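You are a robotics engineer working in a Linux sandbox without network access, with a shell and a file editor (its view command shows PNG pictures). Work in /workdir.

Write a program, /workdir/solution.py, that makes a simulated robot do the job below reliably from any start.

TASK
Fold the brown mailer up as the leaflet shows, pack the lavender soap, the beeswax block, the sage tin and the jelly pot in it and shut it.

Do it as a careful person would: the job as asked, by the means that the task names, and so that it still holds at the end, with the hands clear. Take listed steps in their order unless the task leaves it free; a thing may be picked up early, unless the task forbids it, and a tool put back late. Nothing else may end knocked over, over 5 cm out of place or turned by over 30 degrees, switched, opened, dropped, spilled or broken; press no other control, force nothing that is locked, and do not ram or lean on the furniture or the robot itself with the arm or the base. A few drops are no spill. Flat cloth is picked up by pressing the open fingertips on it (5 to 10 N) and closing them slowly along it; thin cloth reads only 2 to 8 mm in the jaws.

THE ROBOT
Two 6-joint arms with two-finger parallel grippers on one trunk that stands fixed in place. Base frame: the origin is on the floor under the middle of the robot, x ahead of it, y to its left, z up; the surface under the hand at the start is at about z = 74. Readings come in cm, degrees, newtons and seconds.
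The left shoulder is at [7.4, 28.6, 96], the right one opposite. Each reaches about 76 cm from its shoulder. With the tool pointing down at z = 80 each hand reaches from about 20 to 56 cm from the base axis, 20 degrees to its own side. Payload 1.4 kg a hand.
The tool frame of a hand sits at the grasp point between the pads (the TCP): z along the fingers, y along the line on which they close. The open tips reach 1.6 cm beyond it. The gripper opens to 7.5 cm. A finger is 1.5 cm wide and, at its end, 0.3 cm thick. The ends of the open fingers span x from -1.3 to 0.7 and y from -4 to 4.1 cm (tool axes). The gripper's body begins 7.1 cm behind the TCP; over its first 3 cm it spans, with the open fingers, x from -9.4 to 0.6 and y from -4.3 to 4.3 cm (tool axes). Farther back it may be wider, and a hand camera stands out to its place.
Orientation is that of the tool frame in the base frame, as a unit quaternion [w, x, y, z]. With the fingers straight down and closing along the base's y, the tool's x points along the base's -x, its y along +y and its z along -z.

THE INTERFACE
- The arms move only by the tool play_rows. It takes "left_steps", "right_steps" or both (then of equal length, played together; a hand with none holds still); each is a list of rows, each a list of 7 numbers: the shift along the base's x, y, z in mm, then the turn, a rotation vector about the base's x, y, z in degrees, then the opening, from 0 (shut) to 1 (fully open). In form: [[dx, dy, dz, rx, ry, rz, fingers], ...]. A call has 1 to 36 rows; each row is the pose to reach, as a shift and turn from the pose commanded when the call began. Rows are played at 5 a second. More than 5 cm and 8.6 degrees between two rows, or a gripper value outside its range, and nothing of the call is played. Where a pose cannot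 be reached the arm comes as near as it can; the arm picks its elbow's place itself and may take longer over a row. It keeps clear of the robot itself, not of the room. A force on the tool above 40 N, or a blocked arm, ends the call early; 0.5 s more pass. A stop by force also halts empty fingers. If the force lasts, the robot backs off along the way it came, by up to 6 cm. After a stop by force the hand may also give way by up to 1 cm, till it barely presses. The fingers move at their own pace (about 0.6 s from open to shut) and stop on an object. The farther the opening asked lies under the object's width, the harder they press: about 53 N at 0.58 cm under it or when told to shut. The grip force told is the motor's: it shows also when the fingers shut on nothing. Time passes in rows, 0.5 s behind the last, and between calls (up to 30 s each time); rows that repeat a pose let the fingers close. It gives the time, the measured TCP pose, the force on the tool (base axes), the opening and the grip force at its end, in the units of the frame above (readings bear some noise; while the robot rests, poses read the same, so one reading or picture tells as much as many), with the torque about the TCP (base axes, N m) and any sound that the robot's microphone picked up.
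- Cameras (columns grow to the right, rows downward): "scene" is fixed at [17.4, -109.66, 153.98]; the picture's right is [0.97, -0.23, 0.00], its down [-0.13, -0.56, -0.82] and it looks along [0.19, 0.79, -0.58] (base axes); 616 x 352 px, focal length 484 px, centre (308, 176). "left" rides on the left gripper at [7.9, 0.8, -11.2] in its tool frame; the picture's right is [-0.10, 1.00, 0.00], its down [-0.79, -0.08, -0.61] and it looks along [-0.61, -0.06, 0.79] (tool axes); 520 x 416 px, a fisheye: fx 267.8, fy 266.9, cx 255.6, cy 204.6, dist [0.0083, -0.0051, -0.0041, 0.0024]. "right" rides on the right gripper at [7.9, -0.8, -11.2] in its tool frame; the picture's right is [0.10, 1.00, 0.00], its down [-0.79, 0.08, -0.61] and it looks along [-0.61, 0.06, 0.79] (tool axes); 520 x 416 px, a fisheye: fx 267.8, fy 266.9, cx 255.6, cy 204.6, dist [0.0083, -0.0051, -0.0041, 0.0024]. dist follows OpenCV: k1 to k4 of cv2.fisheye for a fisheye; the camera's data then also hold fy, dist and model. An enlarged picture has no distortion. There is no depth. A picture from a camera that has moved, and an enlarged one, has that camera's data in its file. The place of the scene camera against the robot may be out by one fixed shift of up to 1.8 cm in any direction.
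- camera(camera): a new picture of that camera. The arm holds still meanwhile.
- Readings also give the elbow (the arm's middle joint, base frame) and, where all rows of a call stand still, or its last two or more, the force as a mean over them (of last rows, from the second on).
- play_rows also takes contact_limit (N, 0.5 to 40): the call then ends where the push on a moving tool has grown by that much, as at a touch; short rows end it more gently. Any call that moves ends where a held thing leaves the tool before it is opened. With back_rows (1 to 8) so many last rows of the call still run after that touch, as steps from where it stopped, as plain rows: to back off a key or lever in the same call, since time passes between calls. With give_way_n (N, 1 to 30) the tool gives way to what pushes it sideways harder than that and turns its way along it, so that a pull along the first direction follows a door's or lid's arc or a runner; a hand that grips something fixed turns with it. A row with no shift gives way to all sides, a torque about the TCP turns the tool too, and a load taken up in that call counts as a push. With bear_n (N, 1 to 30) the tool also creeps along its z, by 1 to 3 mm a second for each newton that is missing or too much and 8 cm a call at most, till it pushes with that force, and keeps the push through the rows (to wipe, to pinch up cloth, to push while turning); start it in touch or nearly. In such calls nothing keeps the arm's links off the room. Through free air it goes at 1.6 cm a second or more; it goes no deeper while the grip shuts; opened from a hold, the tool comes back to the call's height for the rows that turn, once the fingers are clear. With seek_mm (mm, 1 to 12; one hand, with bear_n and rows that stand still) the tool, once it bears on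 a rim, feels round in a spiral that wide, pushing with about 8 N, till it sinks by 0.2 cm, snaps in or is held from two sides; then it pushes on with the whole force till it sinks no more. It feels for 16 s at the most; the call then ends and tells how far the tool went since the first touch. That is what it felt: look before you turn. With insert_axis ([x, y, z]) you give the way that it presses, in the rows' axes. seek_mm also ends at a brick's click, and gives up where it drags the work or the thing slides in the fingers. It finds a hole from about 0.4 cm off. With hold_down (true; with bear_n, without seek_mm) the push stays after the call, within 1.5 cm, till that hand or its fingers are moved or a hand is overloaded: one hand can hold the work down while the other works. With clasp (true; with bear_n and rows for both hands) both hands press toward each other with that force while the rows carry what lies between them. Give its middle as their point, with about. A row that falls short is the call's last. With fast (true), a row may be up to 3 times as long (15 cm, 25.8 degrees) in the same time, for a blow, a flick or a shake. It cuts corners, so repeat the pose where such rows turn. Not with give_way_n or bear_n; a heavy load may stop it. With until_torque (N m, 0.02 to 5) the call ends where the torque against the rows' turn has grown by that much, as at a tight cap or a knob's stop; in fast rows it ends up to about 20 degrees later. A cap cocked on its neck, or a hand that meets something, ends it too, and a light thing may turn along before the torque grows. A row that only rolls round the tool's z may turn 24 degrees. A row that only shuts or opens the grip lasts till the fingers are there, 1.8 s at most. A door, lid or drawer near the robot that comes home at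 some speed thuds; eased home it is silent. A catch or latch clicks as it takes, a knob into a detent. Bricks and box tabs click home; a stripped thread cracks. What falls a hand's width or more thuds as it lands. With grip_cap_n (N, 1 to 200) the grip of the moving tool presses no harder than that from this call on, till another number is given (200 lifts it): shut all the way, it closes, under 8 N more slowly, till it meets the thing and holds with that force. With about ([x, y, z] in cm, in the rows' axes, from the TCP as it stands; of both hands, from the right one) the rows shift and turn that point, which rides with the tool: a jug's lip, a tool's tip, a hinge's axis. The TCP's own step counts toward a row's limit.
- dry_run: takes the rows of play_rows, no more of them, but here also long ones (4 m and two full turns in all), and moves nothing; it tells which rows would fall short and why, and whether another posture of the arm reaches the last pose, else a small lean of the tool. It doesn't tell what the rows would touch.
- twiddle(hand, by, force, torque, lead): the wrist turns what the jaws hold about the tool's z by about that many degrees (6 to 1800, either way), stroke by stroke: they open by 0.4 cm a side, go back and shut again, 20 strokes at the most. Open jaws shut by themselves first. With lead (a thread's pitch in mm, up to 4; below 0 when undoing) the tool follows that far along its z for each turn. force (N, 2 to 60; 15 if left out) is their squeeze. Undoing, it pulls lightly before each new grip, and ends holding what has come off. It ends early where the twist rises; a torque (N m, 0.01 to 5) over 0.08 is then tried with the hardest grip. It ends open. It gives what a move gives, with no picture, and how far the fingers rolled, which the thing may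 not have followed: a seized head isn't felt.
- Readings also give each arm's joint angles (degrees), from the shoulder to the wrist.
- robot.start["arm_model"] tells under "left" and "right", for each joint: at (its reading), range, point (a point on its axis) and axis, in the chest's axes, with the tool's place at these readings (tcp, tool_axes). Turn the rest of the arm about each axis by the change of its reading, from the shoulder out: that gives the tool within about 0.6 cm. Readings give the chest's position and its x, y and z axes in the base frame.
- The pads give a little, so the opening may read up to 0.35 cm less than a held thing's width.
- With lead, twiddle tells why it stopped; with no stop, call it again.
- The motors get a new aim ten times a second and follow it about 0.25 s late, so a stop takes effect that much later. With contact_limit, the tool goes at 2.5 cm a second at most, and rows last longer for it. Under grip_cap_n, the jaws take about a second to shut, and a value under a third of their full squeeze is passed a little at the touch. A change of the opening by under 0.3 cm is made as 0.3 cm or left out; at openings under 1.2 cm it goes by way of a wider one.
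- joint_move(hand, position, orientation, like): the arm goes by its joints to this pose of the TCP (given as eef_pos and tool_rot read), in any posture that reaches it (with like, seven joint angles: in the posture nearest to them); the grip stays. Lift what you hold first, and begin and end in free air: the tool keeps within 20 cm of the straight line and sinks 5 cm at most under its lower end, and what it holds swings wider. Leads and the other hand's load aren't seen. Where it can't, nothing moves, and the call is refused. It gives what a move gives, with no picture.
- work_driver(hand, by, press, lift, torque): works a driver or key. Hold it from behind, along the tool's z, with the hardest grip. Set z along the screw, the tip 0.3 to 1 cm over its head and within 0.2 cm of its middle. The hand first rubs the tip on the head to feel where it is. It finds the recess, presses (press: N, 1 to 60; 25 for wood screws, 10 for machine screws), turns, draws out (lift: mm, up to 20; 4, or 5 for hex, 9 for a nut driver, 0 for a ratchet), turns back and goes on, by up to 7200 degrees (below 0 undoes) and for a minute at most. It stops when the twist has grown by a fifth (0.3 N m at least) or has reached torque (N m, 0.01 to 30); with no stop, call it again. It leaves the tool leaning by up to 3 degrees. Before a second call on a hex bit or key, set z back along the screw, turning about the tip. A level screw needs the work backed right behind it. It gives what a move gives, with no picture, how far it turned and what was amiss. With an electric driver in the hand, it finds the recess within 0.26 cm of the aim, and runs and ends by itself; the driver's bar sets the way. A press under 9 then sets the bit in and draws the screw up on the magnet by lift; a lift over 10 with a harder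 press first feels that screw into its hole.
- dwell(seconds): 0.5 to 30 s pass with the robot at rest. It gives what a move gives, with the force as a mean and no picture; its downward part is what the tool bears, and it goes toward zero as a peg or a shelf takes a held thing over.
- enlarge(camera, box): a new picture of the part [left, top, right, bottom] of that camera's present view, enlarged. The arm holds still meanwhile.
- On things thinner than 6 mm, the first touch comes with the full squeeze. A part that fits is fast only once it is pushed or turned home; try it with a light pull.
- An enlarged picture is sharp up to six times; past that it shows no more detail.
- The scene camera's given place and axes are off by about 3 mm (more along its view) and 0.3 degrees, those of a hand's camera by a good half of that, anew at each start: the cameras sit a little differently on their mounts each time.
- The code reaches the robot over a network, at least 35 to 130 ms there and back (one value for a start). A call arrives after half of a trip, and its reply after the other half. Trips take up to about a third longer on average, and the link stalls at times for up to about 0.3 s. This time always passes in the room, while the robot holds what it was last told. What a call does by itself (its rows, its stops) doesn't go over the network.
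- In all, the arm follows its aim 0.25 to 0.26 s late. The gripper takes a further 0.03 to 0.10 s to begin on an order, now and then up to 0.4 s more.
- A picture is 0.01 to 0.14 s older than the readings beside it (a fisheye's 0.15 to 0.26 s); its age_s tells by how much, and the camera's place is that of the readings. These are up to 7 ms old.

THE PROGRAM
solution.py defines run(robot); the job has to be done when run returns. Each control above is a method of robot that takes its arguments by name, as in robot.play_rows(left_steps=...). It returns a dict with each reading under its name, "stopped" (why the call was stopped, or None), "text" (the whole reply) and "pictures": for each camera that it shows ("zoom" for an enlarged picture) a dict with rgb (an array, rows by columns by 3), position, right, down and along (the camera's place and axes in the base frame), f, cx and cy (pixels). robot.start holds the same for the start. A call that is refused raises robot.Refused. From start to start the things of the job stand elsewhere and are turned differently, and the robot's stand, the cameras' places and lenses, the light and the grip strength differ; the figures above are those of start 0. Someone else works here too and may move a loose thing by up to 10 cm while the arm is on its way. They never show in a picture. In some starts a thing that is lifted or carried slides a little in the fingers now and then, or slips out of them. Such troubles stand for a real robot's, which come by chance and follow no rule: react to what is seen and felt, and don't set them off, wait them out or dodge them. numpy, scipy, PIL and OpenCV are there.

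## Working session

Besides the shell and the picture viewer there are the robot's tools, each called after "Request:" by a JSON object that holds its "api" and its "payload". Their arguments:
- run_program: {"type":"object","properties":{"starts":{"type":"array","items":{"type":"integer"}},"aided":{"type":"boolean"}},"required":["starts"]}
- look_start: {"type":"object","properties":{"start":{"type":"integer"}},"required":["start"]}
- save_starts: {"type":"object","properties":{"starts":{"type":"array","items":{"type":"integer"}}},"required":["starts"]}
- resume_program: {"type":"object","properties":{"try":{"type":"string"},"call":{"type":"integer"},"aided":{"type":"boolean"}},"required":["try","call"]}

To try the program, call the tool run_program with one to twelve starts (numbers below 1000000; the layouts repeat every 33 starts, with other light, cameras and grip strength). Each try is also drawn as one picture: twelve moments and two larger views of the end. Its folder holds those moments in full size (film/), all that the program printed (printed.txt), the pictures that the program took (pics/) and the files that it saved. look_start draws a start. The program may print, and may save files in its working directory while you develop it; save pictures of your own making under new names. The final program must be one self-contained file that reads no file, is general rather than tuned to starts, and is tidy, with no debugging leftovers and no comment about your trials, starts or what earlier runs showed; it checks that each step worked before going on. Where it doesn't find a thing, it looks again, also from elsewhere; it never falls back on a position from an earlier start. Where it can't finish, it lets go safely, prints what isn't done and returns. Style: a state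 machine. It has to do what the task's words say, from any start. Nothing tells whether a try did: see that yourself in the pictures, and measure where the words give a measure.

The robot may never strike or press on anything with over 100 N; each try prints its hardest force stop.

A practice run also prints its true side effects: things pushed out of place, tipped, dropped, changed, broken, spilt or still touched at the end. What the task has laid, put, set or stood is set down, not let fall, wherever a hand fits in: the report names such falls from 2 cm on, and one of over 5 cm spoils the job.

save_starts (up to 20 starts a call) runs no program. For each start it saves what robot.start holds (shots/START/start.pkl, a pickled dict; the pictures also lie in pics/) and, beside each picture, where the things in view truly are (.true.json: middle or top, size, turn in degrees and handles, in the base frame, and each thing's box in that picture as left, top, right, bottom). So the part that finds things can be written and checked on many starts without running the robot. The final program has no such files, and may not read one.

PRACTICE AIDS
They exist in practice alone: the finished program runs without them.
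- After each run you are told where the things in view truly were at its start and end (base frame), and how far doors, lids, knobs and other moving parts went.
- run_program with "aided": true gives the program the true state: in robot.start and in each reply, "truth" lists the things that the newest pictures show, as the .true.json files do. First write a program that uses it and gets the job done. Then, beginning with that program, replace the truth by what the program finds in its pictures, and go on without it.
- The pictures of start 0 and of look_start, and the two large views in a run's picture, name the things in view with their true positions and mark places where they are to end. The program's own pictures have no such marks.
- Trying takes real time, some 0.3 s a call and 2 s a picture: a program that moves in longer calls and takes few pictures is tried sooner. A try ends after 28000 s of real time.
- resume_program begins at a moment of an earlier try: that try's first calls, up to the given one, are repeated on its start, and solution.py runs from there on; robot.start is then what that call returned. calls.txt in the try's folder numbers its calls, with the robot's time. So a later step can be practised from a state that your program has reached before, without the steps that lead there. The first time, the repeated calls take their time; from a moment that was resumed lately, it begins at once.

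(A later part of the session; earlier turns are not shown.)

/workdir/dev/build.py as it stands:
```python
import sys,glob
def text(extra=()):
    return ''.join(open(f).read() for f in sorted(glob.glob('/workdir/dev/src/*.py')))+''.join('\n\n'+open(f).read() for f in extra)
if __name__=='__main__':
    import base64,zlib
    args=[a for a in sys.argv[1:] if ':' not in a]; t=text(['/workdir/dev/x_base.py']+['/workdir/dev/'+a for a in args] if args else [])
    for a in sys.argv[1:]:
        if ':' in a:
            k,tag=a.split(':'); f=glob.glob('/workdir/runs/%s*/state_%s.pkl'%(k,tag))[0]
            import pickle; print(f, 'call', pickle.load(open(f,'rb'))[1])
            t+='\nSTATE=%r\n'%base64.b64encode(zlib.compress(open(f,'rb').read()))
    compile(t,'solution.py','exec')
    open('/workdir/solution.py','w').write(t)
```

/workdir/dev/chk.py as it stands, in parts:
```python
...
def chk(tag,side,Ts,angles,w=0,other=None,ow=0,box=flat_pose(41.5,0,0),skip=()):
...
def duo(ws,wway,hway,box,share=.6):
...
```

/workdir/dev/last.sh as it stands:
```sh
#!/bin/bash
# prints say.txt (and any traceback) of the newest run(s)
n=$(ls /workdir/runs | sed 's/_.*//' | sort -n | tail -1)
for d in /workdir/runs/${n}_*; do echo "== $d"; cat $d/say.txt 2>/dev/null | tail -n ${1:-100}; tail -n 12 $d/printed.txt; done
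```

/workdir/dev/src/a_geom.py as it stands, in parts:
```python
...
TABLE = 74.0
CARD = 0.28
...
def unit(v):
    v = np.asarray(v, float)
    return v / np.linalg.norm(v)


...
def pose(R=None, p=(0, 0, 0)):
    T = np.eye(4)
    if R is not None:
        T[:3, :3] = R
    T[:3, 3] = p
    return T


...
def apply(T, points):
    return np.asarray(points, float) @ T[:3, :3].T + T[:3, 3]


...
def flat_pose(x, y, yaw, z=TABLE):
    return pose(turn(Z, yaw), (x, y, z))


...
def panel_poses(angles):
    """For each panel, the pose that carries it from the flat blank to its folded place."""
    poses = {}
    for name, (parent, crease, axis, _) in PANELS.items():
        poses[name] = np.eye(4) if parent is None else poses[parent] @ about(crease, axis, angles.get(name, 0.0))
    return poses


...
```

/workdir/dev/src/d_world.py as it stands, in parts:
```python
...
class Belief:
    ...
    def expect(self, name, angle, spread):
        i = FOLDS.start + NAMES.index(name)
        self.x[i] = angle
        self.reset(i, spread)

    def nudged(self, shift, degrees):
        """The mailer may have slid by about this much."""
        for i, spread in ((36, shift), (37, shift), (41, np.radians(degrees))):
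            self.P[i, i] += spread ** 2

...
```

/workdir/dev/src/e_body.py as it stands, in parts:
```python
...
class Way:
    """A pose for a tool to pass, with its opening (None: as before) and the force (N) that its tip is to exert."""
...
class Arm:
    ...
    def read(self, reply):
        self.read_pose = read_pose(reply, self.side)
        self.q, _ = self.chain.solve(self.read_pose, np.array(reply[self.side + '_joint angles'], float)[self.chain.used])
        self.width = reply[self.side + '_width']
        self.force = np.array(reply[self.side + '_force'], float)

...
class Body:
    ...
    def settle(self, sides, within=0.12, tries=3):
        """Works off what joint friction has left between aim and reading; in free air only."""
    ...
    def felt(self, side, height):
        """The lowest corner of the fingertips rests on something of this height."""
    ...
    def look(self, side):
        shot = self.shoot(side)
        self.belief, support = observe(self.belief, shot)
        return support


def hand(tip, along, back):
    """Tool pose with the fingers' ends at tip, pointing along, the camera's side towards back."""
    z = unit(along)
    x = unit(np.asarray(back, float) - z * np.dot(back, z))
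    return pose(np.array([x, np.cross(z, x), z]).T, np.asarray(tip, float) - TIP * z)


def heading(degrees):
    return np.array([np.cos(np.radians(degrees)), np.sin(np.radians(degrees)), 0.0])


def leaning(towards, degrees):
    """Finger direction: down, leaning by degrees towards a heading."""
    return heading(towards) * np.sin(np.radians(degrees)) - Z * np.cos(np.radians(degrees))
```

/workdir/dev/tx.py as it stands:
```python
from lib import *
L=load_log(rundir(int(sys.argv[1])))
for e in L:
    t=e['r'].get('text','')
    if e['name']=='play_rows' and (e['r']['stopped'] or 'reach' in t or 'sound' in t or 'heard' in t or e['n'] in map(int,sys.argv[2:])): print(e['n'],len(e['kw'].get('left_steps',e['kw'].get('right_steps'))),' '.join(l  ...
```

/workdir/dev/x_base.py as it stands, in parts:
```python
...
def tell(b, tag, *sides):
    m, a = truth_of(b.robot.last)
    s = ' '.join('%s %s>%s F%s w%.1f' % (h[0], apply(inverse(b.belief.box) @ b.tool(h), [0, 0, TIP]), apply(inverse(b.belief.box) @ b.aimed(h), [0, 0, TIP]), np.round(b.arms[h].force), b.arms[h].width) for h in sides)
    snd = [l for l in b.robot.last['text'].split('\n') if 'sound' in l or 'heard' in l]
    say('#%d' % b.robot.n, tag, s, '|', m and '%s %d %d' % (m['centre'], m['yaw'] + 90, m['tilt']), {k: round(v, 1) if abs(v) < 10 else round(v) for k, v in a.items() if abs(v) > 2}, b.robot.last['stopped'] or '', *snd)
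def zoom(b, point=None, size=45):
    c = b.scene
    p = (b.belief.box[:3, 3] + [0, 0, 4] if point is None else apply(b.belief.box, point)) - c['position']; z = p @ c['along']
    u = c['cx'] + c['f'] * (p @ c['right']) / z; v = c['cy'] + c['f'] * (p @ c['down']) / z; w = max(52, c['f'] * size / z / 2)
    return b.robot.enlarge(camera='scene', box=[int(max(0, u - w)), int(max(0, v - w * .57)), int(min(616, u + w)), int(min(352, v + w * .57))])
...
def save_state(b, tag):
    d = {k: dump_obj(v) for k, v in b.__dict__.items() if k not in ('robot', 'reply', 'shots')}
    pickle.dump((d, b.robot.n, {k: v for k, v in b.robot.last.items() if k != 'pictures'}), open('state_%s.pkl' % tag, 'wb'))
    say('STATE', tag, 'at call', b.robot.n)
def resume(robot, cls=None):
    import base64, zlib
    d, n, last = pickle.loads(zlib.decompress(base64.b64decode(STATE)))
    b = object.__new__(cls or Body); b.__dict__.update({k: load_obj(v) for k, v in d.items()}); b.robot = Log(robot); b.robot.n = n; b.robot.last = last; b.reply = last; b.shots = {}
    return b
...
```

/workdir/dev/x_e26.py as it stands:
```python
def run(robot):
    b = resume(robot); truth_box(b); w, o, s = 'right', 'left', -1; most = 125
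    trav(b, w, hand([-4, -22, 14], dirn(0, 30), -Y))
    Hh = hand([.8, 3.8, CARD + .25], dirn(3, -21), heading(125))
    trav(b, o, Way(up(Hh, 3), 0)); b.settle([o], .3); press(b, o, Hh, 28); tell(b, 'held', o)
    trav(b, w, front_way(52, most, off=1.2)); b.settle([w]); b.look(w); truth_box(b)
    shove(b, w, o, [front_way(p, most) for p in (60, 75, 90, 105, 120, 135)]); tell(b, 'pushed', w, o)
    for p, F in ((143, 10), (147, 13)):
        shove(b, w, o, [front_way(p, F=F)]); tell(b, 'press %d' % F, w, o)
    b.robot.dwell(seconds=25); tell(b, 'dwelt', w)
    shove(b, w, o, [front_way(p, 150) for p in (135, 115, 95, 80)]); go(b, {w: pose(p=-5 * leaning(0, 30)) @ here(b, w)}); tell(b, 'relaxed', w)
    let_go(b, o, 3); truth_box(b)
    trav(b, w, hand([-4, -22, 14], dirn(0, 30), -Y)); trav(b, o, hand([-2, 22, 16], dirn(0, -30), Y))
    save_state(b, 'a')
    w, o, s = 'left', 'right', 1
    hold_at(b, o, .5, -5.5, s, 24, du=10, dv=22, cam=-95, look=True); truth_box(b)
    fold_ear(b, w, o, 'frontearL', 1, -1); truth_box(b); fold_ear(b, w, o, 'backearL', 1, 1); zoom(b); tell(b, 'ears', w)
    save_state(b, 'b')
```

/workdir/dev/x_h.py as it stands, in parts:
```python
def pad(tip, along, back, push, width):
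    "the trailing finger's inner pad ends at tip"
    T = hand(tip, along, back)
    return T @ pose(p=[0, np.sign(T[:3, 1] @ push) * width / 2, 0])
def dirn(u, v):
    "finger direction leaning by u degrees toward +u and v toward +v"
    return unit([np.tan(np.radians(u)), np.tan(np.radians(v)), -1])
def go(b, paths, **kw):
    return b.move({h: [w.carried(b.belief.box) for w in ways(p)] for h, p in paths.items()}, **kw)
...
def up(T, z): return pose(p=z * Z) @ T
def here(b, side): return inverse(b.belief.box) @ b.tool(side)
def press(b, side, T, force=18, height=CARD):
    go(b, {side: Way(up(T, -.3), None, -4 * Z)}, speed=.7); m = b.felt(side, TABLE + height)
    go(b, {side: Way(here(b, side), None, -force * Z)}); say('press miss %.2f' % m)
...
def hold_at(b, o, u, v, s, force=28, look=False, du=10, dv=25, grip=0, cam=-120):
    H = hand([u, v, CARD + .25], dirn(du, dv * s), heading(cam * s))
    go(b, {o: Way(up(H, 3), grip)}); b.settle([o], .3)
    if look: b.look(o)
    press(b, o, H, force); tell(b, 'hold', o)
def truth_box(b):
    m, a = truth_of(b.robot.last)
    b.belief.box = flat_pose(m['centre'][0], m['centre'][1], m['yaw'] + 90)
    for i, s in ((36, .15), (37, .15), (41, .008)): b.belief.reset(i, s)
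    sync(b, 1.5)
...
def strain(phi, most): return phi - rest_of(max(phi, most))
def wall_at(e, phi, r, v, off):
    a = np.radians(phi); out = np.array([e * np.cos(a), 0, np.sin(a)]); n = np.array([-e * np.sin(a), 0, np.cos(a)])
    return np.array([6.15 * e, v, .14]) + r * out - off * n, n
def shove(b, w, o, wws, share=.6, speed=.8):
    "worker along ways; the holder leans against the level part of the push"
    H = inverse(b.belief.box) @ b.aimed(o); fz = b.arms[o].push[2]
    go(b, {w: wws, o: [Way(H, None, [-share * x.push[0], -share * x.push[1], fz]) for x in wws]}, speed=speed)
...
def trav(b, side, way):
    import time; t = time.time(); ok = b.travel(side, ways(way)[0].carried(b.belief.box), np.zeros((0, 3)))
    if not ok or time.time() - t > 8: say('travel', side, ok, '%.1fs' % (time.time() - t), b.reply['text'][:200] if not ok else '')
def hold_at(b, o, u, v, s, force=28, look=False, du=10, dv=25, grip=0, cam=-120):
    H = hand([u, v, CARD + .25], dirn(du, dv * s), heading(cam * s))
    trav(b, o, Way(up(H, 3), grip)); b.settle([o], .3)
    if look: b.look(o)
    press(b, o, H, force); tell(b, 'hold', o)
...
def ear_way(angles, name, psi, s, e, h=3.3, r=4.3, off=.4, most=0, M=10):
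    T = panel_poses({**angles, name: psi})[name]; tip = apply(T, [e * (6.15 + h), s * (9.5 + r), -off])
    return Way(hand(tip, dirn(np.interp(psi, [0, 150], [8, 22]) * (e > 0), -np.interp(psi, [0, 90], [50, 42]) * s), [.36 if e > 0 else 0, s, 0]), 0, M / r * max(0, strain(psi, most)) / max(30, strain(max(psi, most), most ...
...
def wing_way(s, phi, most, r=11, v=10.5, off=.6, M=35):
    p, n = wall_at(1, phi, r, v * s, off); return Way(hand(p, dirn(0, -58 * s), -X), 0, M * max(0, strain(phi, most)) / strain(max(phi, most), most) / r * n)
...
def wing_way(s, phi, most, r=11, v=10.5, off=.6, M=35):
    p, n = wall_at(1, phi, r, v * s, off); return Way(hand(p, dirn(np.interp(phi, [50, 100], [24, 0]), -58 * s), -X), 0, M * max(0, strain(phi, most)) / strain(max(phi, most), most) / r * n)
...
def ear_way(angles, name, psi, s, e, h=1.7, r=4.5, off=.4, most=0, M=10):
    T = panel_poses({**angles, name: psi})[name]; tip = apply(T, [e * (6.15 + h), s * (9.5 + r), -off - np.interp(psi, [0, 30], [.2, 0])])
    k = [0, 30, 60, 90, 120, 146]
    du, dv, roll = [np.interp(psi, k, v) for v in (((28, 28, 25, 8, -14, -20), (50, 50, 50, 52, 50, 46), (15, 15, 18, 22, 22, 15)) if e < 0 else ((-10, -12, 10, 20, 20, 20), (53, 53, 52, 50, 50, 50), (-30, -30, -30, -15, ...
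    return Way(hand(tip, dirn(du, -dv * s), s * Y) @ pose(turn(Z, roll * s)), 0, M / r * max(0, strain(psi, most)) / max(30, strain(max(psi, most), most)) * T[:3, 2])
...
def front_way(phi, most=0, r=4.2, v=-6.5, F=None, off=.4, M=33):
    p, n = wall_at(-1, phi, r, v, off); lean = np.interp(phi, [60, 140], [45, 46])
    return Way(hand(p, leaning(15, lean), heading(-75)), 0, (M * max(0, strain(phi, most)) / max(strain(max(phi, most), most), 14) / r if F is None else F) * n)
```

```bash
cd /workdir/dev; cat tl.py; python3 tl.py 051 0 12; cat src/f_plan.py
```

```text
from lib import *
exec(open('x_base.py').read())
k,a,z=map(int,sys.argv[1:4])
for e in load_log(rundir(k)):
    r=e['r']; m,A=truth_of(r)
    if a<=e['n']<=z and 'left_eef_pos' in r: print(e['n'],e['name'],{k[0]:len(v) for k,v in e['kw'].items() if 'steps' in k},'L',np.round(r['left_eef_pos'],1),np.round(r['left_force']),'R',np.round(r['right_eef_pos'],1),np.round(r['right_force']),m and m['centre'],m and m['yaw']+90,{k:round(v) for k,v in A.items() if abs(v)>3},r['stopped'] or '')
0 start {} L [53.2 17.9 85.9] [-2. -2.  0.] R [ 45.6 -16.2  79.4] [ 2. -1. -2.] [44.3, -0.7, 74.2] 4.0 {'wingL': 21} 


# ---------------------------------------------------------------- keeping clear of things

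PLATE_FRONT, PLATE_TOP = 15.0, 90.5
BLADE = ((1.2, -0.5, 0.4), (0.0, -1.5, 0.55), (-1.5, -2.8, 1.0), (-3.0, -4.0, 1.5), (-4.4, -5.4, 2.1), (-5.6, -8.2, 2.3))


def hand_balls(width):
    """Balls (x, y, z, radius; tool frame) that fill the hand, the fingers first."""
    fingers = [(x, s * min(width / 2 + t / 2, 4.3 - t / 2), z, max(t / 2, 0.3))
               for z, far, t in BLADE for s in (1, -1)
               for x in np.linspace(0.65 - max(t / 2, 0.3), far, 2 + int(-far / 1.8))]
    body = [(x, y, -7.55, 1.25) for x in (-8.3, -5.7, -3.1, -0.5) for y in (-3.2, -1.1, 1.1, 3.2)]
    wrist = [(-4.45, 0, z, 3.2) for z in (-11.0, -14.5, -18.0)]
    camera = [(7.9, 0, -11.2, 2.2), (4.5, 0, -11.3, 1.0), (2.5, 0, -11.3, 1.0), (0, 0, -11.3, 1.5)]
    return np.array(fingers + body + wrist + camera), len(fingers)


def arm_balls(belief, side, Q, width, load=None):
    """Centres (postures, balls, 3) and radii of the balls that fill hand and forearm."""
    joints, foot, tip = belief.errors(side)
    R, p, points, axes = belief.chains[side].forward_many(np.atleast_2d(Q) + joints)
    balls, _ = hand_balls(width)
    if load is not None:
        balls = np.vstack([balls, load])
    s = np.linspace(0, 1, 6)[None, :, None]
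    centres = np.concatenate([np.einsum('nij,mj->nmi', R, balls[:, :3] + tip) + p[:, None],
                              points[:, 2:3] * (1 - s) + points[:, 3:4] * s,
                              points[:, 4:5] + np.array([0.0, 3.8])[:, None] * axes[:, 4:5]], axis=1) + foot
    return centres, np.r_[balls[:, 3], 6.5, 6.5, 6.0, 5.2, 4.4, 4.4, 3.8, 4.3]


def make_panel_points(step=0.7):
    grid = np.stack(np.meshgrid(np.arange(-13, 31, step), np.arange(-24, 24, step)), -1).reshape(-1, 2)
    points = {}
    for i, name in enumerate(NAMES):
        inner = grid[inside_outline(PANELS[name][3], grid)]
        points[name] = np.vstack([np.c_[inner, np.full(len(inner), CARD / 2)], EDGE_PLACE[EDGE_PANEL == i]])
    return points


PANEL_POINTS = make_panel_points()


def mailer_points(box, angles, names=NAMES):
    poses = panel_poses(angles)
    return np.vstack([apply(box @ poses[name], PANEL_POINTS[name]) for name in names])


def room_to_plate(centres, radii):
    beyond = np.maximum(centres[..., [0, 2]] - (PLATE_FRONT, PLATE_TOP), 0)
    return (np.linalg.norm(beyond, axis=-1) - radii).min(axis=-1)


def room_between(centres, radii, others, other_radii):
    d = np.linalg.norm(centres[..., :, None, :] - others[..., None, :, :], axis=-1)
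    return (d - radii[:, None] - other_radii).min(axis=(-1, -2))


class Route:
    """Finds a way in joint space that keeps one arm off the table, the robot and a cloud of points."""

    def __init__(self, belief, side, width, cloud, other, load=None):
        self.belief, self.side, self.width, self.load = belief, side, width, load
        self.tree, self.other = cKDTree(cloud), other
        self.range = belief.chains[side].range + (6, -6)
        self.random = np.random.default_rng(0)

    def room(self, Q):
        """Per posture: room (cm) to the things, the table, the robot's plate and the other arm."""
        centres, radii = arm_balls(self.belief, self.side, Q, self.width, self.load)
        things = (self.tree.query(centres, distance_upper_bound=12.0)[0] - radii).min(axis=1)
        table = (centres[..., 2] - radii).min(axis=1) - TABLE
        return np.c_[things, table, room_to_plate(centres, radii), room_between(centres, radii, *self.other)]

    def free(self, a, b):
        count = 2 + int(np.abs(b - a) @ (0.9, 0.9, 0.8, 0.5, 0.4, 0.25) / 1.2)
        Q = a + np.linspace(0, 1, count)[:, None] * (b - a)
        need = np.tile((2.2, 2.0, 1.0, 3.5), (count, 1))
        for end, room in self.ends:
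            away = np.abs(Q - end) @ (0.7, 0.7, 0.6, 0.4, 0.3, 0.15)
            need = np.minimum(need, room - 0.25 + 0.12 * np.maximum(away[:, None] - 3, 0))
        return (self.room(Q[::4]) >= need[::4]).all() and (self.room(Q) >= need).all()

    def find(self, start, goal):
        self.ends = list(zip((start, goal), self.room(np.array([start, goal]))))
        if self.free(start, goal):
            return [start, goal]
        trees = [[[start]], [[goal]]]
        for attempt in range(700):
            mine, theirs = trees[attempt % 2], trees[1 - attempt % 2]
            spread = np.array([14, 14, 16, 18, 18, 20]) * min(0.4 + attempt / 60, 2.0)
            aim = start + self.random.random() * (goal - start) + spread * self.random.normal(size=6)
            aim = np.clip(aim, *self.range.T)
            branch = min(mine, key=lambda path: np.abs(path[-1] - aim).sum())
            reach = np.abs(aim - branch[-1]).max()
            aim = branch[-1] + (aim - branch[-1]) * min(1.0, self.random.uniform(4, 40) / reach)
            if not self.free(branch[-1], aim):
                continue
            mine.append(branch + [aim])
            for path in sorted(theirs, key=lambda path: np.abs(path[-1] - aim).sum())[:2]:
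                if self.free(aim, path[-1]):
                    whole = mine[-1] + path[::-1]
                    return self.shortened(whole if attempt % 2 == 0 else whole[::-1])
        return None

    def shortened(self, path):
        for _ in range(2):
            path = [a + s * (b - a) for a, b in zip(path, path[1:]) for s in (0, 0.5)] + [path[-1]]
            short, i = [path[0]], 0
            while i < len(path) - 1:
                i = next((j for j in range(len(path) - 1, i + 1, -1) if self.free(path[i], path[j])), i + 1)
                short.append(path[i])
            path = short
        return path
```

```bash
cd /workdir/dev; python3 tl.py 051 233 246; python3 tx.py 051
```

```text
234 play_rows {'r': 15} L [53.2 17.9 85.9] [-4. -2.  2.] R [ 43.3 -22.6  90.2] [3. 0. 0.] [44.0, -0.3, 74.2] 4.0 {'wingL': 21} 
235 play_rows {'l': 14} L [44.9  3.  78.9] [ 2. -0. -1.] R [ 43.4 -22.6  90.2] [ 3.  0. -1.] [39.0, -3.9, 74.1] 21.0 {'back': 93, 'wingL': 21} 
236 play_rows {'l': 1} L [44.7  3.4 79.4] [ 4. -2. -0.] R [ 43.4 -22.6  90.2] [ 2.  0. -0.] [38.7, -3.9, 74.1] 22.0 {'back': 92, 'wingL': 21} 
237 play_rows {'l': 1} L [44.8  3.1 79.6] [ 2. -1. -1.] R [ 43.4 -22.6  90.2] [3. 0. 0.] [38.7, -4.0, 74.1] 22.0 {'back': 92, 'wingL': 21} 
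238 play_rows {'l': 1} L [45.   2.9 79.8] [ 3. -2. -1.] R [ 43.4 -22.6  90.2] [ 3. -0.  0.] [38.6, -4.0, 74.1] 22.0 {'back': 91, 'wingL': 21} 
239 play_rows {'l': 6} L [44.1  3.2 76.1] [-0.  0.  7.] R [ 43.4 -22.6  90.2] [ 3. -0.  1.] [38.3, -4.1, 74.1] 23.0 {'back': 90, 'wingL': 21} 
240 play_rows {'l': 9} L [43.6  3.4 75.3] [ 0. -1. 26.] R [ 43.4 -22.6  90.2] [ 4. -0. -0.] [38.2, -4.2, 74.1] 24.0 {'back': 89, 'wingL': 21} 
241 play_rows {'r': 20} L [43.6  3.5 75.3] [ 1. -2. 26.] R [34.1 -6.5 78.6] [ 1. -1.  2.] [38.0, -4.3, 74.1] 24.0 {'front': 55, 'back': 88, 'wingL': 21} 
242 play_rows {'r': 1} L [43.6  3.5 75.3] [ 1. -1. 27.] R [33.8 -6.9 78.3] [ 2.  1. -2.] [38.0, -4.3, 74.2] 24.0 {'front': 54, 'back': 87, 'wingL': 21} 
243 play_rows {'r': 1} L [43.6  3.5 75.3] [ 2. -1. 27.] R [33.7 -7.  78.4] [ 1.  2. -1.] [38.0, -4.3, 74.1] 24.0 {'front': 54, 'back': 87, 'wingL': 21} 
244 play_rows {'r': 1} L [43.6  3.5 75.3] [ 1. -1. 27.] R [33.7 -6.8 78.8] [ 1. -0. -2.] [37.9, -4.3, 74.1] 24.0 {'front': 55, 'back': 87, 'wingL': 21} 
246 play_rows {'r': 23, 'l': 23} L [43.4  3.2 75.2] [ 4. -2. 25.] R [ 37.2 -10.5  79.8] [-2. -0.  0.] [37.1, -5.5, 74.1] 28.0 {'back': 83, 'front': 55, 'wingL': 21} 
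```

```bash
cd /workdir/dev; cat kin.py lib.py; cat > k6.py <<'EOF'
from chk import *
box=flat_pose(44,-.5,3)
A=lambda p:{'back':86,'front':p,'wingL':25}
for V in (2.5,0,-2.5):
  ph=[60,90,120,143]
  W=[front_way(p,125,v=V,F=f) for p,f in zip(ph,(0,4,7,13))]
  chk('push %g'%V,'right',[w.T for w in W],[A(p) for p in ph],box=box,skip=('front',))
  for u,v,du,dv,cam in ((1.5,13,5,28,170),(1.5,13,15,28,170),(1.5,13,10,28,140),(1.5,13,10,28,100),(1.5,12,15,28,120)):
    Hh=hand([u,v,.5],dirn(du,-dv),heading(cam))
    if V==2.5: chk('hold','left',[Hh]*4,[A(p) for p in ph],box=box,skip=('outerL',))
    print('  ',(u,v,du,dv,cam),duo('right',W,Way(Hh,0,-28*Z),box))
EOF
python3 k6.py
```

```text
from lib import *
exec(open('/workdir/dev/x_h.py').read())
exec(open('/workdir/dev/src/e_body.py').read())
CH=make_chains(load_start(15))
def ik(side,T,q=None): return CH[side].solve(T,q)
def hand_points(w):
    P=[]
    for s in(1,-1):
        for z,x,t in((1.6,-.6,.3),(0,-1.9,.55),(-1,-2.8,.8),(-3,-4.7,1.5),(-4.5,-6.4,2.1),(-5.5,-9.4,2.3)):
            for xx in(x,(x+.65)/2,.65):
                for y in(w/2,min(w/2+t,4.4)): P.append((xx,s*y,z))
    P+=[(x,y,z) for x in(-9.4,-4.4,.6) for y in(-4.3,0,4.3) for z in(-6.5,-8.6)]
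    P+=[(7.9+a,b,-11.2+c) for a in(-1.3,1.3) for b in(-2,2) for c in(-1.3,1.3)]
    P+=[(-4.45+2.85*np.cos(a),2.85*np.sin(a),z) for a in np.arange(8)*np.pi/4 for z in(-12,-18.5)]
    return np.array(P)
def low(T,w,skip=0):
    P=hand_points(w); P=P[P[:,2]<-.5]; return apply(T,P)[:,2].min()
import sys,glob,json,pickle,os
for _f in sorted(glob.glob('/workdir/dev/src/*.py')): exec(compile(open(_f).read(),_f,'exec'))
np.set_printoptions(precision=2,suppress=True,linewidth=200)
def load_pic(path):
    c=json.load(open(path[:-3]+'json')); c['rgb']=cv2.imread(path)[...,::-1].copy(); return c
def load_start(i): return pickle.load(open(f'/workdir/shots/{i}/start.pkl','rb'))
def start_truth(i):
    T={}
    for c in ['scene','left','right']:
        for t in json.load(open(f'/workdir/shots/{i}/pics/000_{c}.true.json'))['things']: T[t['name']]=t
    return T
def true_box(T):
    c=T['brown mailer']['centre']; a=T['brown mailer']['yaw']+90
    if 'brown mailer left inner wall' in T and 'brown mailer right inner wall' in T:
        d=np.array(T['brown mailer left inner wall']['handles'][0])-T['brown mailer right inner wall']['handles'][0]; a=np.degrees(np.arctan2(-d[0],d[1]))
    return flat_pose(c[0],c[1],a)
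def draw(view,cam_in_box,angles,sc=2,color=(0,255,0),im=None):
    if im is None: im=cv2.resize(view.rgb[...,::-1],None,fx=sc,fy=sc,interpolation=cv2.INTER_CUBIC)
    poses=panel_poses(angles); Ci=inverse(cam_in_box)
    Ts=np.array([poses[n] for n in NAMES])[EDGE_PANEL]
    P=np.einsum('nij,nj->ni',Ts[:,:3,:3],EDGE_PLACE)+Ts[:,:3,3]
    s=np.sign(np.einsum('ni,ni->n',Ts[:,:3,2],cam_in_box[:3,3]-P)); P=P+Ts[:,:3,2]*s[:,None]*CARD/2
    w,b=first_hit(poses,cam_in_box[:3,3],P)
    for p,v in zip(view.project(apply(Ci,P)),b>0.97):
        if v and abs(p).max()<5000: cv2.circle(im,tuple(int(x) for x in ((p+.5)*sc-.5)*16),16,color,-1,cv2.LINE_AA,4)
    return im
def load_log(d):
    L=[]
    with open(d+'/log.pkl','rb') as f:
        while True:
            try: L.append(pickle.load(f))
            except (EOFError,pickle.UnpicklingError): break
    fs=[f for f in sorted(glob.glob(d+'/pics/*.png'),key=lambda f:int(os.path.basename(f).split('_')[0])) if not os.path.basename(f).startswith('000')]
    pe=[e for e in L if e['name'] in('camera','enlarge')]
    for e,f in zip(pe[::-1],fs[::-1]): e['pic']=f
    return L
def runs(n=1): return sorted(glob.glob('/workdir/runs/*'),key=lambda d:int(os.path.basename(d).split('_')[0]))[-n:]
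def rundir(k): return glob.glob('/workdir/runs/%03d_*'%k)[0]
def rp(r,h):
    q=r[h+'_tool_rot']; return pose(Rot.from_quat([*q[1:],q[0]]).as_matrix(),r[h+'_eef_pos'])
def load_look(k,n):
    exec(open('/workdir/dev/x_base.py').read(),globals())
    pr,shot,pic,m,a=pickle.load(open(rundir(k)+'/look_%d.pkl'%n,'rb')); shot['view']=View(pic); return load_obj(pr),shot,m,a
def show_look(b,shot,sc=1.4): return draw(shot['view'],b.camera(shot['side'],shot['q'],shot['mount'])[0],b.angles,sc)
push 2.5       ik [49 52 54 56] j3 plate 2.4 table 4.0 hands [] {}
hold           ik [62 62 62 62] j5 plate 18.5 table 1.7 hands [] {'backearL': 0.4, 'wingL': -0.0}
   (1.5, 13, 5, 28, 170) [ 7.21  8.98  7.89  2.41 49.99]
hold           ik [65 65 65 65] j3 plate 16.8 table 1.6 hands [] {'wingL': -0.5}
   (1.5, 13, 15, 28, 170) [ 6.51  8.87  6.9   2.41 49.99]
hold           ik [65 65 65 65] j5 plate 19.0 table 1.5 hands [] {'wingL': -0.9}
   (1.5, 13, 10, 28, 140) [ 7.17  7.01  7.61  2.41 49.99]
hold           ik [63 63 63 63] j6 plate 18.4 table 1.4 hands [] {'wingL': -0.3}
   (1.5, 13, 10, 28, 100) [ 4.63  3.48  5.08  2.41 49.99]
hold           ik [63 63 63 63] j3 plate 18.2 table 1.4 hands [] {'wingL': -1.1, 'frontearL': 0.9}
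   (1.5, 12, 15, 28, 120) [ 5.55  3.3   5.99  2.41 49.99]
push 0         ik [44 46 49 51] j3 plate 2.5 table 4.0 hands [] {}
   (1.5, 13, 5, 28, 170) [ 9.66 11.21 10.2   2.55 44.03]
   (1.5, 13, 15, 28, 170) [ 9.01 11.11  9.24  2.55 44.03]
   (1.5, 13, 10, 28, 140) [ 8.76  8.92  9.22  2.55 44.03]
   (1.5, 13, 10, 28, 100) [ 5.25  5.57  5.7   2.55 44.03]
   (1.5, 12, 15, 28, 120) [ 6.74  5.54  7.28  2.55 44.03]
push -2.5      ik [38 40 43 45] j3 plate 2.7 table 4.0 hands [] {}
   (1.5, 13, 5, 28, 170) [11.88 13.45 12.38  2.68 38.34]
   (1.5, 13, 15, 28, 170) [10.86 13.33 11.34  2.68 38.34]
   (1.5, 13, 10, 28, 140) [10.61 10.93 11.04  2.68 38.34]
   (1.5, 13, 10, 28, 100) [ 6.41  7.8   6.89  2.68 38.34]
   (1.5, 12, 15, 28, 120) [ 7.95  7.8   8.51  2.68 38.34]
```

```bash
cd /workdir/dev; python3 - <<'EOF'
s=open('x_e26.py').read()
s=s.replace("""    Hh = hand([.8, 3.8, CARD + .25], dirn(3, -21), heading(125))
    trav(b, o, Way(up(Hh, 3), 0)); b.settle([o], .3); press(b, o, Hh, 28); tell(b, 'held', o)
""","""    hold_at(b, o, 1.2, 14.3, s, 28, du=3, dv=32, cam=-170)
""").replace("front_way(52, most, off=1.2)","front_way(52, most, v=3, off=1.2)").replace("front_way(p, most)","front_way(p, most, v=3)").replace("front_way(p, F=F)","front_way(p, v=3, F=F)").replace("front_way(p, 150)","front_way(p, 150, v=3)")
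open('x_e26.py','w').write(s)
EOF
python3 build.py x_h.py x_e26.py 049:a
```

```text
/workdir/runs/049_start15/state_a.pkl call 233
```

Request:
{"api": "resume_program", "payload": {"try": "049_start15", "call": 233, "aided": true}}

```text
start 15: the program ran to its end; ended at 568 s after 55 calls; force stops 0; side effects: gift box is still touched; picture: runs/052_start15/film.png
truly, at the start (base frame, cm): brown mailer middle [34.4, 0.3, 74.1], turned -90.0 degrees; lavender soap middle [55.4, -23.8, 75.2], turned -66.0 degrees; brown mailer inside top [34.8, 0.3, 74.3], turned -90.0 degrees; beeswax block middle [42.8, 37.0, 75.0], turned -31.0 degrees; sage tin middle [64.9, 20.8, 75.2], turned 13.0 degrees; jelly pot middle [63.5, -21.9, 75.9], turned -15.0 degrees; brown mailer left outer wall middle [34.3, 13.3, 74.1], turned to 0.0 degrees (shut 90.0, open 0.0); brown mailer right outer wall middle [34.5, -12.7, 74.1], turned to 0.0 degrees (shut 90.0, open 0.0); brown mailer left wall top middle [34.3, 16.8, 74.1], turned to 0.0 degrees (shut 90.0, open 0.0); brown mailer left front ear middle [25.2, 12.5, 74.1], turned to -0.0 degrees (shut 90.0, open 0.0); brown mailer right wall top middle [34.5, -16.1, 74.1], turned to 0.0 degrees (shut 90.0, open 0.0); brown mailer right front ear middle [25.3, -12.0, 74.1], turned to -0.0 degrees (shut 90.0, open 0.0); brown mailer left inner wall middle [34.3, 20.3, 74.1], turned to 0.0 degrees (shut 90.0, open 0.0); brown mailer right inner wall middle [34.6, -19.6, 74.1], turned to 0.0 degrees (shut 90.0, open 0.0); brown mailer right back ear middle [43.7, -11.8, 74.1], turned to 0.0 degrees (shut 90.0, open 0.0); brown mailer front wall middle [25.1, 0.3, 74.1], turned to 0.0 degrees (shut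 90.0, open 0.0)
truly, at the end (base frame, cm): brown mailer middle [44.0, -0.3, 74.1], turned -86.0 degrees; lavender soap middle [55.4, -23.8, 75.2], turned -66.0 degrees; brown mailer inside top [44.4, -0.3, 74.3], turned -86.0 degrees; beeswax block middle [42.8, 37.0, 75.0], turned -31.0 degrees; sage tin middle [64.9, 20.8, 75.2], turned 13.0 degrees; brown mailer right outer wall middle [45.0, -13.3, 74.1], turned to 0.0 degrees (shut 90.0, open 0.0); brown mailer left inner wall middle [42.5, 19.5, 74.3], turned to 1.0 degrees (shut 90.0, open 0.0); brown mailer left wall top middle [42.7, 16.1, 74.2], turned to 1.1 degrees (shut 90.0, open 0.0); brown mailer front wall middle [37.2, -0.9, 77.2], turned to 78.3 degrees (shut 90.0, open 0.0); brown mailer left back ear middle [47.9, 9.4, 77.9], turned to 92.0 degrees (shut 90.0, open 0.0); brown mailer back wall middle [51.2, 0.2, 77.1], turned to 69.8 degrees (shut 90.0, open 0.0); brown mailer left outer wall middle [43.0, 12.6, 74.2], turned to 0.0 degrees (shut 90.0, open 0.0); brown mailer right back ear middle [52.2, -12.0, 77.0], turned to -1.3 degrees (shut 90.0, open 0.0); brown mailer right front ear middle [37.6, -13.0, 77.0], turned to -13.4 degrees (shut 90.0, open 0.0); brown mailer left lid wing middle [52.3, 10.8, 86.3], turned to 39.2 degrees (shut 90.0, open 0.0); brown mailer right wall top middle [45.3, -16.8, 74.2], turned to 0.8 degrees (shut 90.0, open 0.0)
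truly, parts that move: brown mailer left outer wall turns from 90 (shut) to 0 (open) degrees: 0 at the start, 0 to 0.1 on the way, 0 at the end; brown mailer right outer wall turns from 90 (shut) to 0 (open) degrees: 0 at the start, -0.1 to 0 on the way, 0 at the end; brown mailer left wall top turns from 90 (shut) to 0 (open) degrees: 0 at the start, 0 to 1.1 on the way, 1.1 at the end; brown mailer left front ear turns from 90 (shut) to 0 (open) degrees: -0 at the start, -27.8 to 128.7 on the way, 61.5 at the end; brown mailer right wall top turns from 90 (shut) to 0 (open) degrees: 0 at the start, 0 to 0.9 on the way, 0.8 at the end; brown mailer right front ear turns from 90 (shut) to 0 (open) degrees: -0 at the start, -27.8 to 1.1 on the way, -13.4 at the end; brown mailer left inner wall turns from 90 (shut) to 0 (open) degrees: 0 at the start, 0 to 1 on the way, 1 at the end; brown mailer right inner wall turns from 90 (shut) to 0 (open) degrees: 0 at the start, 0 to 0.1 on the way, 0.1 at the end
```

```bash
cd /workdir/dev; ./last.sh
```

```text
== /workdir/runs/052_start15
press miss 0.41
#240 hold l [ 0.9 15.  -0.4]>[ 1.3 14.7  0.4] F[ 2.  0. 26.] w0.0 | [44.0, -0.3, 74.2] 4 0 {'backearL': -2.1, 'wingL': 21, 'back': 82} 
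travel right True 11.9s 
   #245 look r 0.83 [44.3 -0.7] 4.0 
#246 pushed r [-2.4  3.2  3.8]>[-3.4  3.1  3.5] F[-5. -1.  5.] w0.0 l [ 1.  14.6 -0.4]>[ 1.6 14.3  0.3] F[ 4. -1. 25.] w0.0 | [44.0, -0.3, 74.1] 4 0 {'front': 136, 'backearL': -2.1, 'frontearL': -2.3, 'back': 82, 'wingL': 21} 
#247 press 10 r [-2.3  3.2  3.5]>[-3.  3.  3.] F[-8. -3.  9.] w0.0 l [ 1.  14.6 -0.4]>[ 1.6 14.3  0.3] F[ 7. -1. 25.] w0.0 | [44.0, -0.3, 74.1] 4 0 {'front': 140, 'backearL': -2.1, 'frontearL': -5.9, 'back': 82, 'wingL': 21, 'frontearR': -5.4} 
#248 press 13 r [-2.2  3.2  3.2]>[-2.8  3.   2.8] F[-10.  -2.  13.] w0.0 l [ 1.  14.6 -0.5]>[ 1.6 14.3  0.3] F[ 6. -1. 25.] w0.0 | [44.0, -0.3, 74.1] 4 0 {'front': 143, 'backearL': -2.1, 'frontearL': -11, 'back': 82, 'wingL': 21, 'frontearR': -11} 
#249 dwelt r [-2.2  3.2  3.2]>[-2.8  3.   2.8] F[-10.  -2.  13.] w0.0 | [44.0, -0.3, 74.1] 4 0 {'front': 148, 'backearL': -2.1, 'frontearL': -28, 'back': 82, 'wingL': 21, 'frontearR': -28} 
#251 relaxed r [-6.9  4.   9.6]>[-8.5  3.3  8.8] F[ 1.  2. -0.] w0.0 | [44.0, -0.3, 74.2] 4 0 {'backearL': -2.1, 'front': 88, 'frontearL': -13, 'wingL': 21, 'back': 82, 'frontearR': -13} 
STATE a at call 254
   #259 look r 0.59 [44.  -0.3] 4.1 
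press miss 0.18
#261 hold r [-0.2 -6.  -0. ]>[ 0.4 -5.7  0.5] F[-1.  2. 19.] w0.0 | [44.0, -0.3, 74.1] 4 0 {'front': 88, 'back': 82, 'frontearR': -13, 'wingL': 21} 
   #266 look l 0.8 [44.  -0.4] 4.3 
#267 behind l [-5.8 15.2  1.9]>[-7.7 13.7  1.9] F[-2.  8.  7.] w0.0 | [44.0, -0.3, 74.1] 4 0 {'frontearL': 2.5, 'back': 82, 'front': 85, 'frontearR': -13} 
#268 third l [-1.9 13.6  2.5]>[-4.  13.5  1.9] F[-1.  2.  1.] w0.0 | [44.0, -0.3, 74.1] 4 0 {'frontearL': 46, 'back': 82, 'front': 82, 'backearL': -2.1, 'frontearR': -13} 
#269 half l [-0.3 10.5  2.8]>[-2.  11.3  2. ] F[-2.  1.  1.] w0.0 | [44.0, -0.3, 74.1] 4 0 {'frontearL': 82, 'backearL': -2.1, 'back': 82, 'front': 80, 'frontearR': -13} 
#271 over l [-2.   4.9  2.9]>[-3.2  6.1  1.9] F[ 3. -2.  2.] w0.0 | [44.0, -0.3, 74.1] 4 0 {'frontearL': 129, 'front': 73, 'back': 82, 'frontearR': -13, 'backearL': -2.1} 
   #274 look l 0.77 [44.  -0.3] 4.2 frontearL 85~8(62)
#274 ear done l [ 0.7 16.4  7.1]>[-0.2 16.5  7.1] F[ 1.  0. -2.] w0.0 | [44.0, -0.3, 74.1] 4 0 {'back': 82, 'front': 78, 'frontearL': 62, 'frontearR': -13, 'backearL': -2.1} 
   #279 look l 0.74 [44.  -0.4] 4.1 
#280 behind l [ 8.2 13.4  0.9]>[ 8.1 13.7  1.6] F[ 4.  1. -2.] w0.0 | [44.0, -0.3, 74.1] 4 0 {'backearL': -2.1, 'back': 82, 'front': 78, 'frontearR': -13} 
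#281 third l [ 4.  13.3  1.5]>[ 4.3 13.5  2.1] F[ 3.  1. -2.] w0.0 | [44.0, -0.3, 74.1] 4 0 {'backearL': 32, 'back': 82, 'front': 78, 'frontearL': 62, 'frontearR': -13} 
#282 half l [ 2.5 11.3  1.9]>[ 2.3 11.4  2.4] F[ 4.  3. -3.] w0.0 | [44.0, -0.3, 74.1] 4 0 {'backearL': 65, 'frontearL': 62, 'back': 87, 'front': 78, 'frontearR': -13} 
#284 over l [4.7 5.6 2.8]>[3.4 6.1 2.2] F[-3.  2.  1.] w0.0 | [44.0, -0.3, 74.1] 4 0 {'backearL': 154, 'back': 70, 'front': 78, 'frontearL': 62, 'frontearR': -13, 'wingL': 46} 
   #287 look l 0.55 [44.  -0.4] 4.3 backearL 85~8(92)
#287 ear done l [ 4.4 16.6  6.1]>[ 3.7 16.7  6.4] F[ 1. -0. -1.] w0.0 | [44.0, -0.3, 74.1] 4 0 {'front': 78, 'backearL': 92, 'back': 70, 'frontearR': -13, 'wingL': 39} 
#288 ears l [ 4.4 16.6  6.1]>[ 3.7 16.7  6.4] F[ 1. -0. -1.] w0.0 | [44.0, -0.3, 74.1] 4 0 {'front': 78, 'backearL': 92, 'back': 70, 'frontearR': -13, 'wingL': 39} 
STATE b at call 288
```

```bash
cd /workdir/dev
cat >> x_h.py <<'EOF'
def front_way(phi, most=0, r=4.2, v=3, F=None, off=.4, M=33, s=-1):
    p, n = wall_at(-1, phi, r, v, off)
    return Way(hand(p, leaning(-15 * s, 45), heading(75 * s)), 0, (M * max(0, strain(phi, most)) / max(strain(max(phi, most), most), 14) / r if F is None else F) * n)
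def raise_flap(b, w, s, top=85):
    S = 'L' if s > 0 else 'R'
    p = -s * Y; e = np.array([-.5, 22.87 * s, .05]); L = lambda tip: pad(tip, unit(-Z + np.tan(np.radians(10)) * p), -X, p, 3)
    trav(b, w, Way(L(e - .9 * p + 1.5 * Z), 3)); b.settle([w]); b.belief.nudged(.2, .7); b.look(w)
    go(b, {w: [L(e - .9 * p - .5 * Z)]}, speed=.5); go(b, {w: Way(L(e - .9 * p), 3, -6 * Z)}, leading=0); m = b.felt(w, TABLE); F = 4
    for f in (4, 2.5, 1, -.5, -2):
        go(b, {w: Way(L(e), 3, F * p - f * Z)}, speed=.5, leading=0); d = (here(b, w)[:3, 3] - L(e)[:3, 3]) @ p; tell(b, 'slide %.1f d=%.2f' % (f, d), w)
        if d > 0: break
    def arc(al, be, f, z, dz=0):
        T = panel_poses({'outer' + S: al, 'top' + S: be / 2, 'inner' + S: be / 2})['inner' + S]
        return Way(L(apply(T, e) - dz * Z), 3, f * p + z * Z)
    go(b, {w: [arc(3, 4, F, 4), arc(10, 12, F, 4), arc(25, 16, F, 3)]}, speed=.8, ramp=4, leading=0); tell(b, 'lifted', w)
    go(b, {w: [arc(40, 16, 3.5, 2, .2), arc(55, 16, 3, 1, .6), arc(70, 16, 2.5, 0, 1), arc(top, 16, 2.5, 0, 1.4)]}, speed=1.2); tell(b, 'up', w); zoom(b)
    go(b, {w: [arc(60, 10, 1, 0, 1.4), arc(35, 4, 0, 0, 1), up(arc(30, 4, 0, 0).T, 3)]}, speed=1.5); tell(b, 'off', w)
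    b.belief.expect('outer' + S, 45, 10); b.belief.expect('top' + S, 2, 2.5); b.belief.expect('inner' + S, 2, 2.5)
EOF
cat > x_e27.py <<'EOF'
def run(robot):
    b = resume(robot); truth_box(b); w, o, s = 'left', 'right', 1
    A = b.belief.angles; W = lambda p, **k: ear_way(A, 'frontearL', p, s, -1, **k)
    trav(b, w, W(40, r=6.5)); b.settle([w]); go(b, {w: W(48)})
    shove(b, w, o, [W(p, most=129) for p in np.linspace(60, 158, 7)], speed=1); b.robot.dwell(seconds=10); tell(b, 'over', w)
    shove(b, w, o, [W(p, most=158) for p in np.linspace(150, 66, 5)], speed=1); go(b, {w: pose(p=[0, 5 * s, 4]) @ here(b, w)}); tell(b, 'ear', w); truth_box(b)
    N = lambda p, **k: front_way(p, 150, v=5.5, s=1, **k)
    trav(b, w, N(62, off=1.2)); b.settle([w]); go(b, {w: [N(75), N(90), N(98, F=3)]}, speed=.8); tell(b, 'front', w)
    go(b, {w: [N(80), N(62, off=1.2)]}); tell(b, 'front off', w); truth_box(b)
    trav(b, w, wing_way(s, 60, 150, v=17)); b.settle([w]); go(b, {w: wing_way(s, 60, 150)})
    go(b, {w: [wing_way(s, p, 150) for p in (75, 90, 104)]}, speed=1); tell(b, 'back', w)
    go(b, {w: [wing_way(s, p, 150) for p in (90, 75)] + [wing_way(s, 75, 150, v=18)]}); tell(b, 'back off', w); truth_box(b); zoom(b)
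    save_state(b, 'a')
    raise_flap(b, w, s); zoom(b)
    save_state(b, 'b')
EOF
cat > k6.py <<'EOF'
from chk import *
box=flat_pose(44,-.5,3)
A={'back':72,'front':78,'wingL':39,'frontearL':62,'backearL':92}
Hh=hand([.5,-5.5,.5],dirn(10,22),heading(-95))
W=[front_way(p,150,v=5.5,s=1,F=f) for p,f in ((62,0),(90,0),(98,3))]
chk('nudge','left',[w.T for w in W],A,box=box,skip=('front',)); print(duo('left',W,Way(Hh,0,-24*Z),box))
W=[wing_way(1,p,150) for p in (60,75,90,104)]
chk('wing','left',[w.T for w in W],[{**A,'back':max(p,72)} for p in (60,75,90,104)],box=box); print(duo('left',W,Way(Hh,0,-24*Z),box))
chk('hold','right',[Hh],{**A,'back':95},box=box,skip=('floor',))
EOF
python3 k6.py; python3 build.py x_h.py x_e27.py 052:b
```

```text
nudge          ik [39 41 42] j3 plate 2.7 table 4.3 hands [] {}
[ 5.19  3.81  4.31  2.66 39.61]
wing           ik [34 32 31 30] j5 plate 18.7 table 10.1 hands [] {'wingL': 0.9}
[10.4  15.49 10.24 18.69 30.93]
hold           ik [61] j6 plate 17.9 table 1.6 hands [] {'lid': 0.1, 'tuck': -0.5}
/workdir/runs/052_start15/state_b.pkl call 288
```

```bash
cd /workdir/dev; sed -i "s/^    trav(b, w, wing_way(s, 60, 150, v=17))/    let_go(b, o, 2); hold_at(b, o, -1.5, -5.5, s, 24, du=14, dv=22, cam=-95)\n&/" x_e27.py; python3 build.py x_h.py x_e27.py 052:b
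```

```text
/workdir/runs/052_start15/state_b.pkl call 288
```

Request:
{"api": "resume_program", "payload": {"try": "052_start15", "call": 288, "aided": true}}

```text
start 15: the program ran to its end; ended at 655 s after 43 calls; force stops 0; side effects: gift box is still touched; picture: runs/053_start15/film.png
truly, at the start (base frame, cm): brown mailer middle [34.4, 0.3, 74.1], turned -90.0 degrees; lavender soap middle [55.4, -23.8, 75.2], turned -66.0 degrees; brown mailer inside top [34.8, 0.3, 74.3], turned -90.0 degrees; beeswax block middle [42.8, 37.0, 75.0], turned -31.0 degrees; sage tin middle [64.9, 20.8, 75.2], turned 13.0 degrees; jelly pot middle [63.5, -21.9, 75.9], turned -15.0 degrees; brown mailer left outer wall middle [34.3, 13.3, 74.1], turned to 0.0 degrees (shut 90.0, open 0.0); brown mailer right outer wall middle [34.5, -12.7, 74.1], turned to 0.0 degrees (shut 90.0, open 0.0); brown mailer left wall top middle [34.3, 16.8, 74.1], turned to 0.0 degrees (shut 90.0, open 0.0); brown mailer left front ear middle [25.2, 12.5, 74.1], turned to -0.0 degrees (shut 90.0, open 0.0); brown mailer right wall top middle [34.5, -16.1, 74.1], turned to 0.0 degrees (shut 90.0, open 0.0); brown mailer right front ear middle [25.3, -12.0, 74.1], turned to -0.0 degrees (shut 90.0, open 0.0); brown mailer left inner wall middle [34.3, 20.3, 74.1], turned to 0.0 degrees (shut 90.0, open 0.0); brown mailer right inner wall middle [34.6, -19.6, 74.1], turned to 0.0 degrees (shut 90.0, open 0.0); brown mailer right back ear middle [43.7, -11.8, 74.1], turned to 0.0 degrees (shut 90.0, open 0.0); brown mailer front wall middle [25.1, 0.3, 74.1], turned to 0.0 degrees (shut 90.0, open 0.0)
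truly, at the end (base frame, cm): brown mailer middle [44.3, -0.5, 74.1], turned -88.0 degrees; lavender soap middle [55.4, -23.8, 75.2], turned -66.0 degrees; brown mailer inside top [44.7, -0.4, 74.3], turned -88.0 degrees; beeswax block middle [42.8, 37.0, 75.0], turned -31.0 degrees; sage tin middle [64.9, 20.8, 75.2], turned 13.0 degrees; brown mailer left inner wall middle [43.6, 16.9, 80.8], turned to 1.4 degrees (shut 90.0, open 0.0); brown mailer right outer wall middle [44.9, -13.4, 74.2], turned to 0.0 degrees (shut 90.0, open 0.0); brown mailer front wall middle [38.1, -0.7, 77.3], turned to 88.8 degrees (shut 90.0, open 0.0); brown mailer right front ear middle [38.0, -12.9, 77.2], turned to -13.3 degrees (shut 90.0, open 0.0); brown mailer left wall top middle [43.7, 14.4, 78.5], turned to 1.4 degrees (shut 90.0, open 0.0); brown mailer right wall top middle [45.0, -16.9, 74.2], turned to 0.8 degrees (shut 90.0, open 0.0); brown mailer back wall middle [51.4, -0.2, 77.2], turned to 72.8 degrees (shut 90.0, open 0.0); brown mailer right back ear middle [52.0, -12.4, 77.0], turned to -1.3 degrees (shut 90.0, open 0.0); brown mailer left outer wall middle [43.8, 11.8, 76.2], turned to 40.2 degrees (shut 90.0, open 0.0); brown mailer left lid wing middle [52.2, 10.5, 86.4], turned to 35.5 degrees (shut 90.0, open 0.0); brown mailer left back ear middle [48.3, 9.1, 77.8], turned to 91.9 degrees (shut 90.0, open 0.0)
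truly, parts that move: brown mailer left outer wall turns from 90 (shut) to 0 (open) degrees: 0 at the start, 0 to 86.7 on the way, 40.2 at the end; brown mailer right outer wall turns from 90 (shut) to 0 (open) degrees: 0 at the start, -0.1 to 0 on the way, 0 at the end; brown mailer left wall top turns from 90 (shut) to 0 (open) degrees: 0 at the start, 0 to 13.9 on the way, 1.4 at the end; brown mailer left front ear turns from 90 (shut) to 0 (open) degrees: -0 at the start, -27.8 to 159.1 on the way, 94.8 at the end; brown mailer right wall top turns from 90 (shut) to 0 (open) degrees: 0 at the start, 0 to 0.9 on the way, 0.8 at the end; brown mailer right front ear turns from 90 (shut) to 0 (open) degrees: -0 at the start, -27.8 to 1.1 on the way, -13.3 at the end; brown mailer left inner wall turns from 90 (shut) to 0 (open) degrees: 0 at the start, 0 to 12.9 on the way, 1.4 at the end; brown mailer right inner wall turns from 90 (shut) to 0 (open) degrees: 0 at the start, 0 to 0.1 on the way, 0.1 at the end
```

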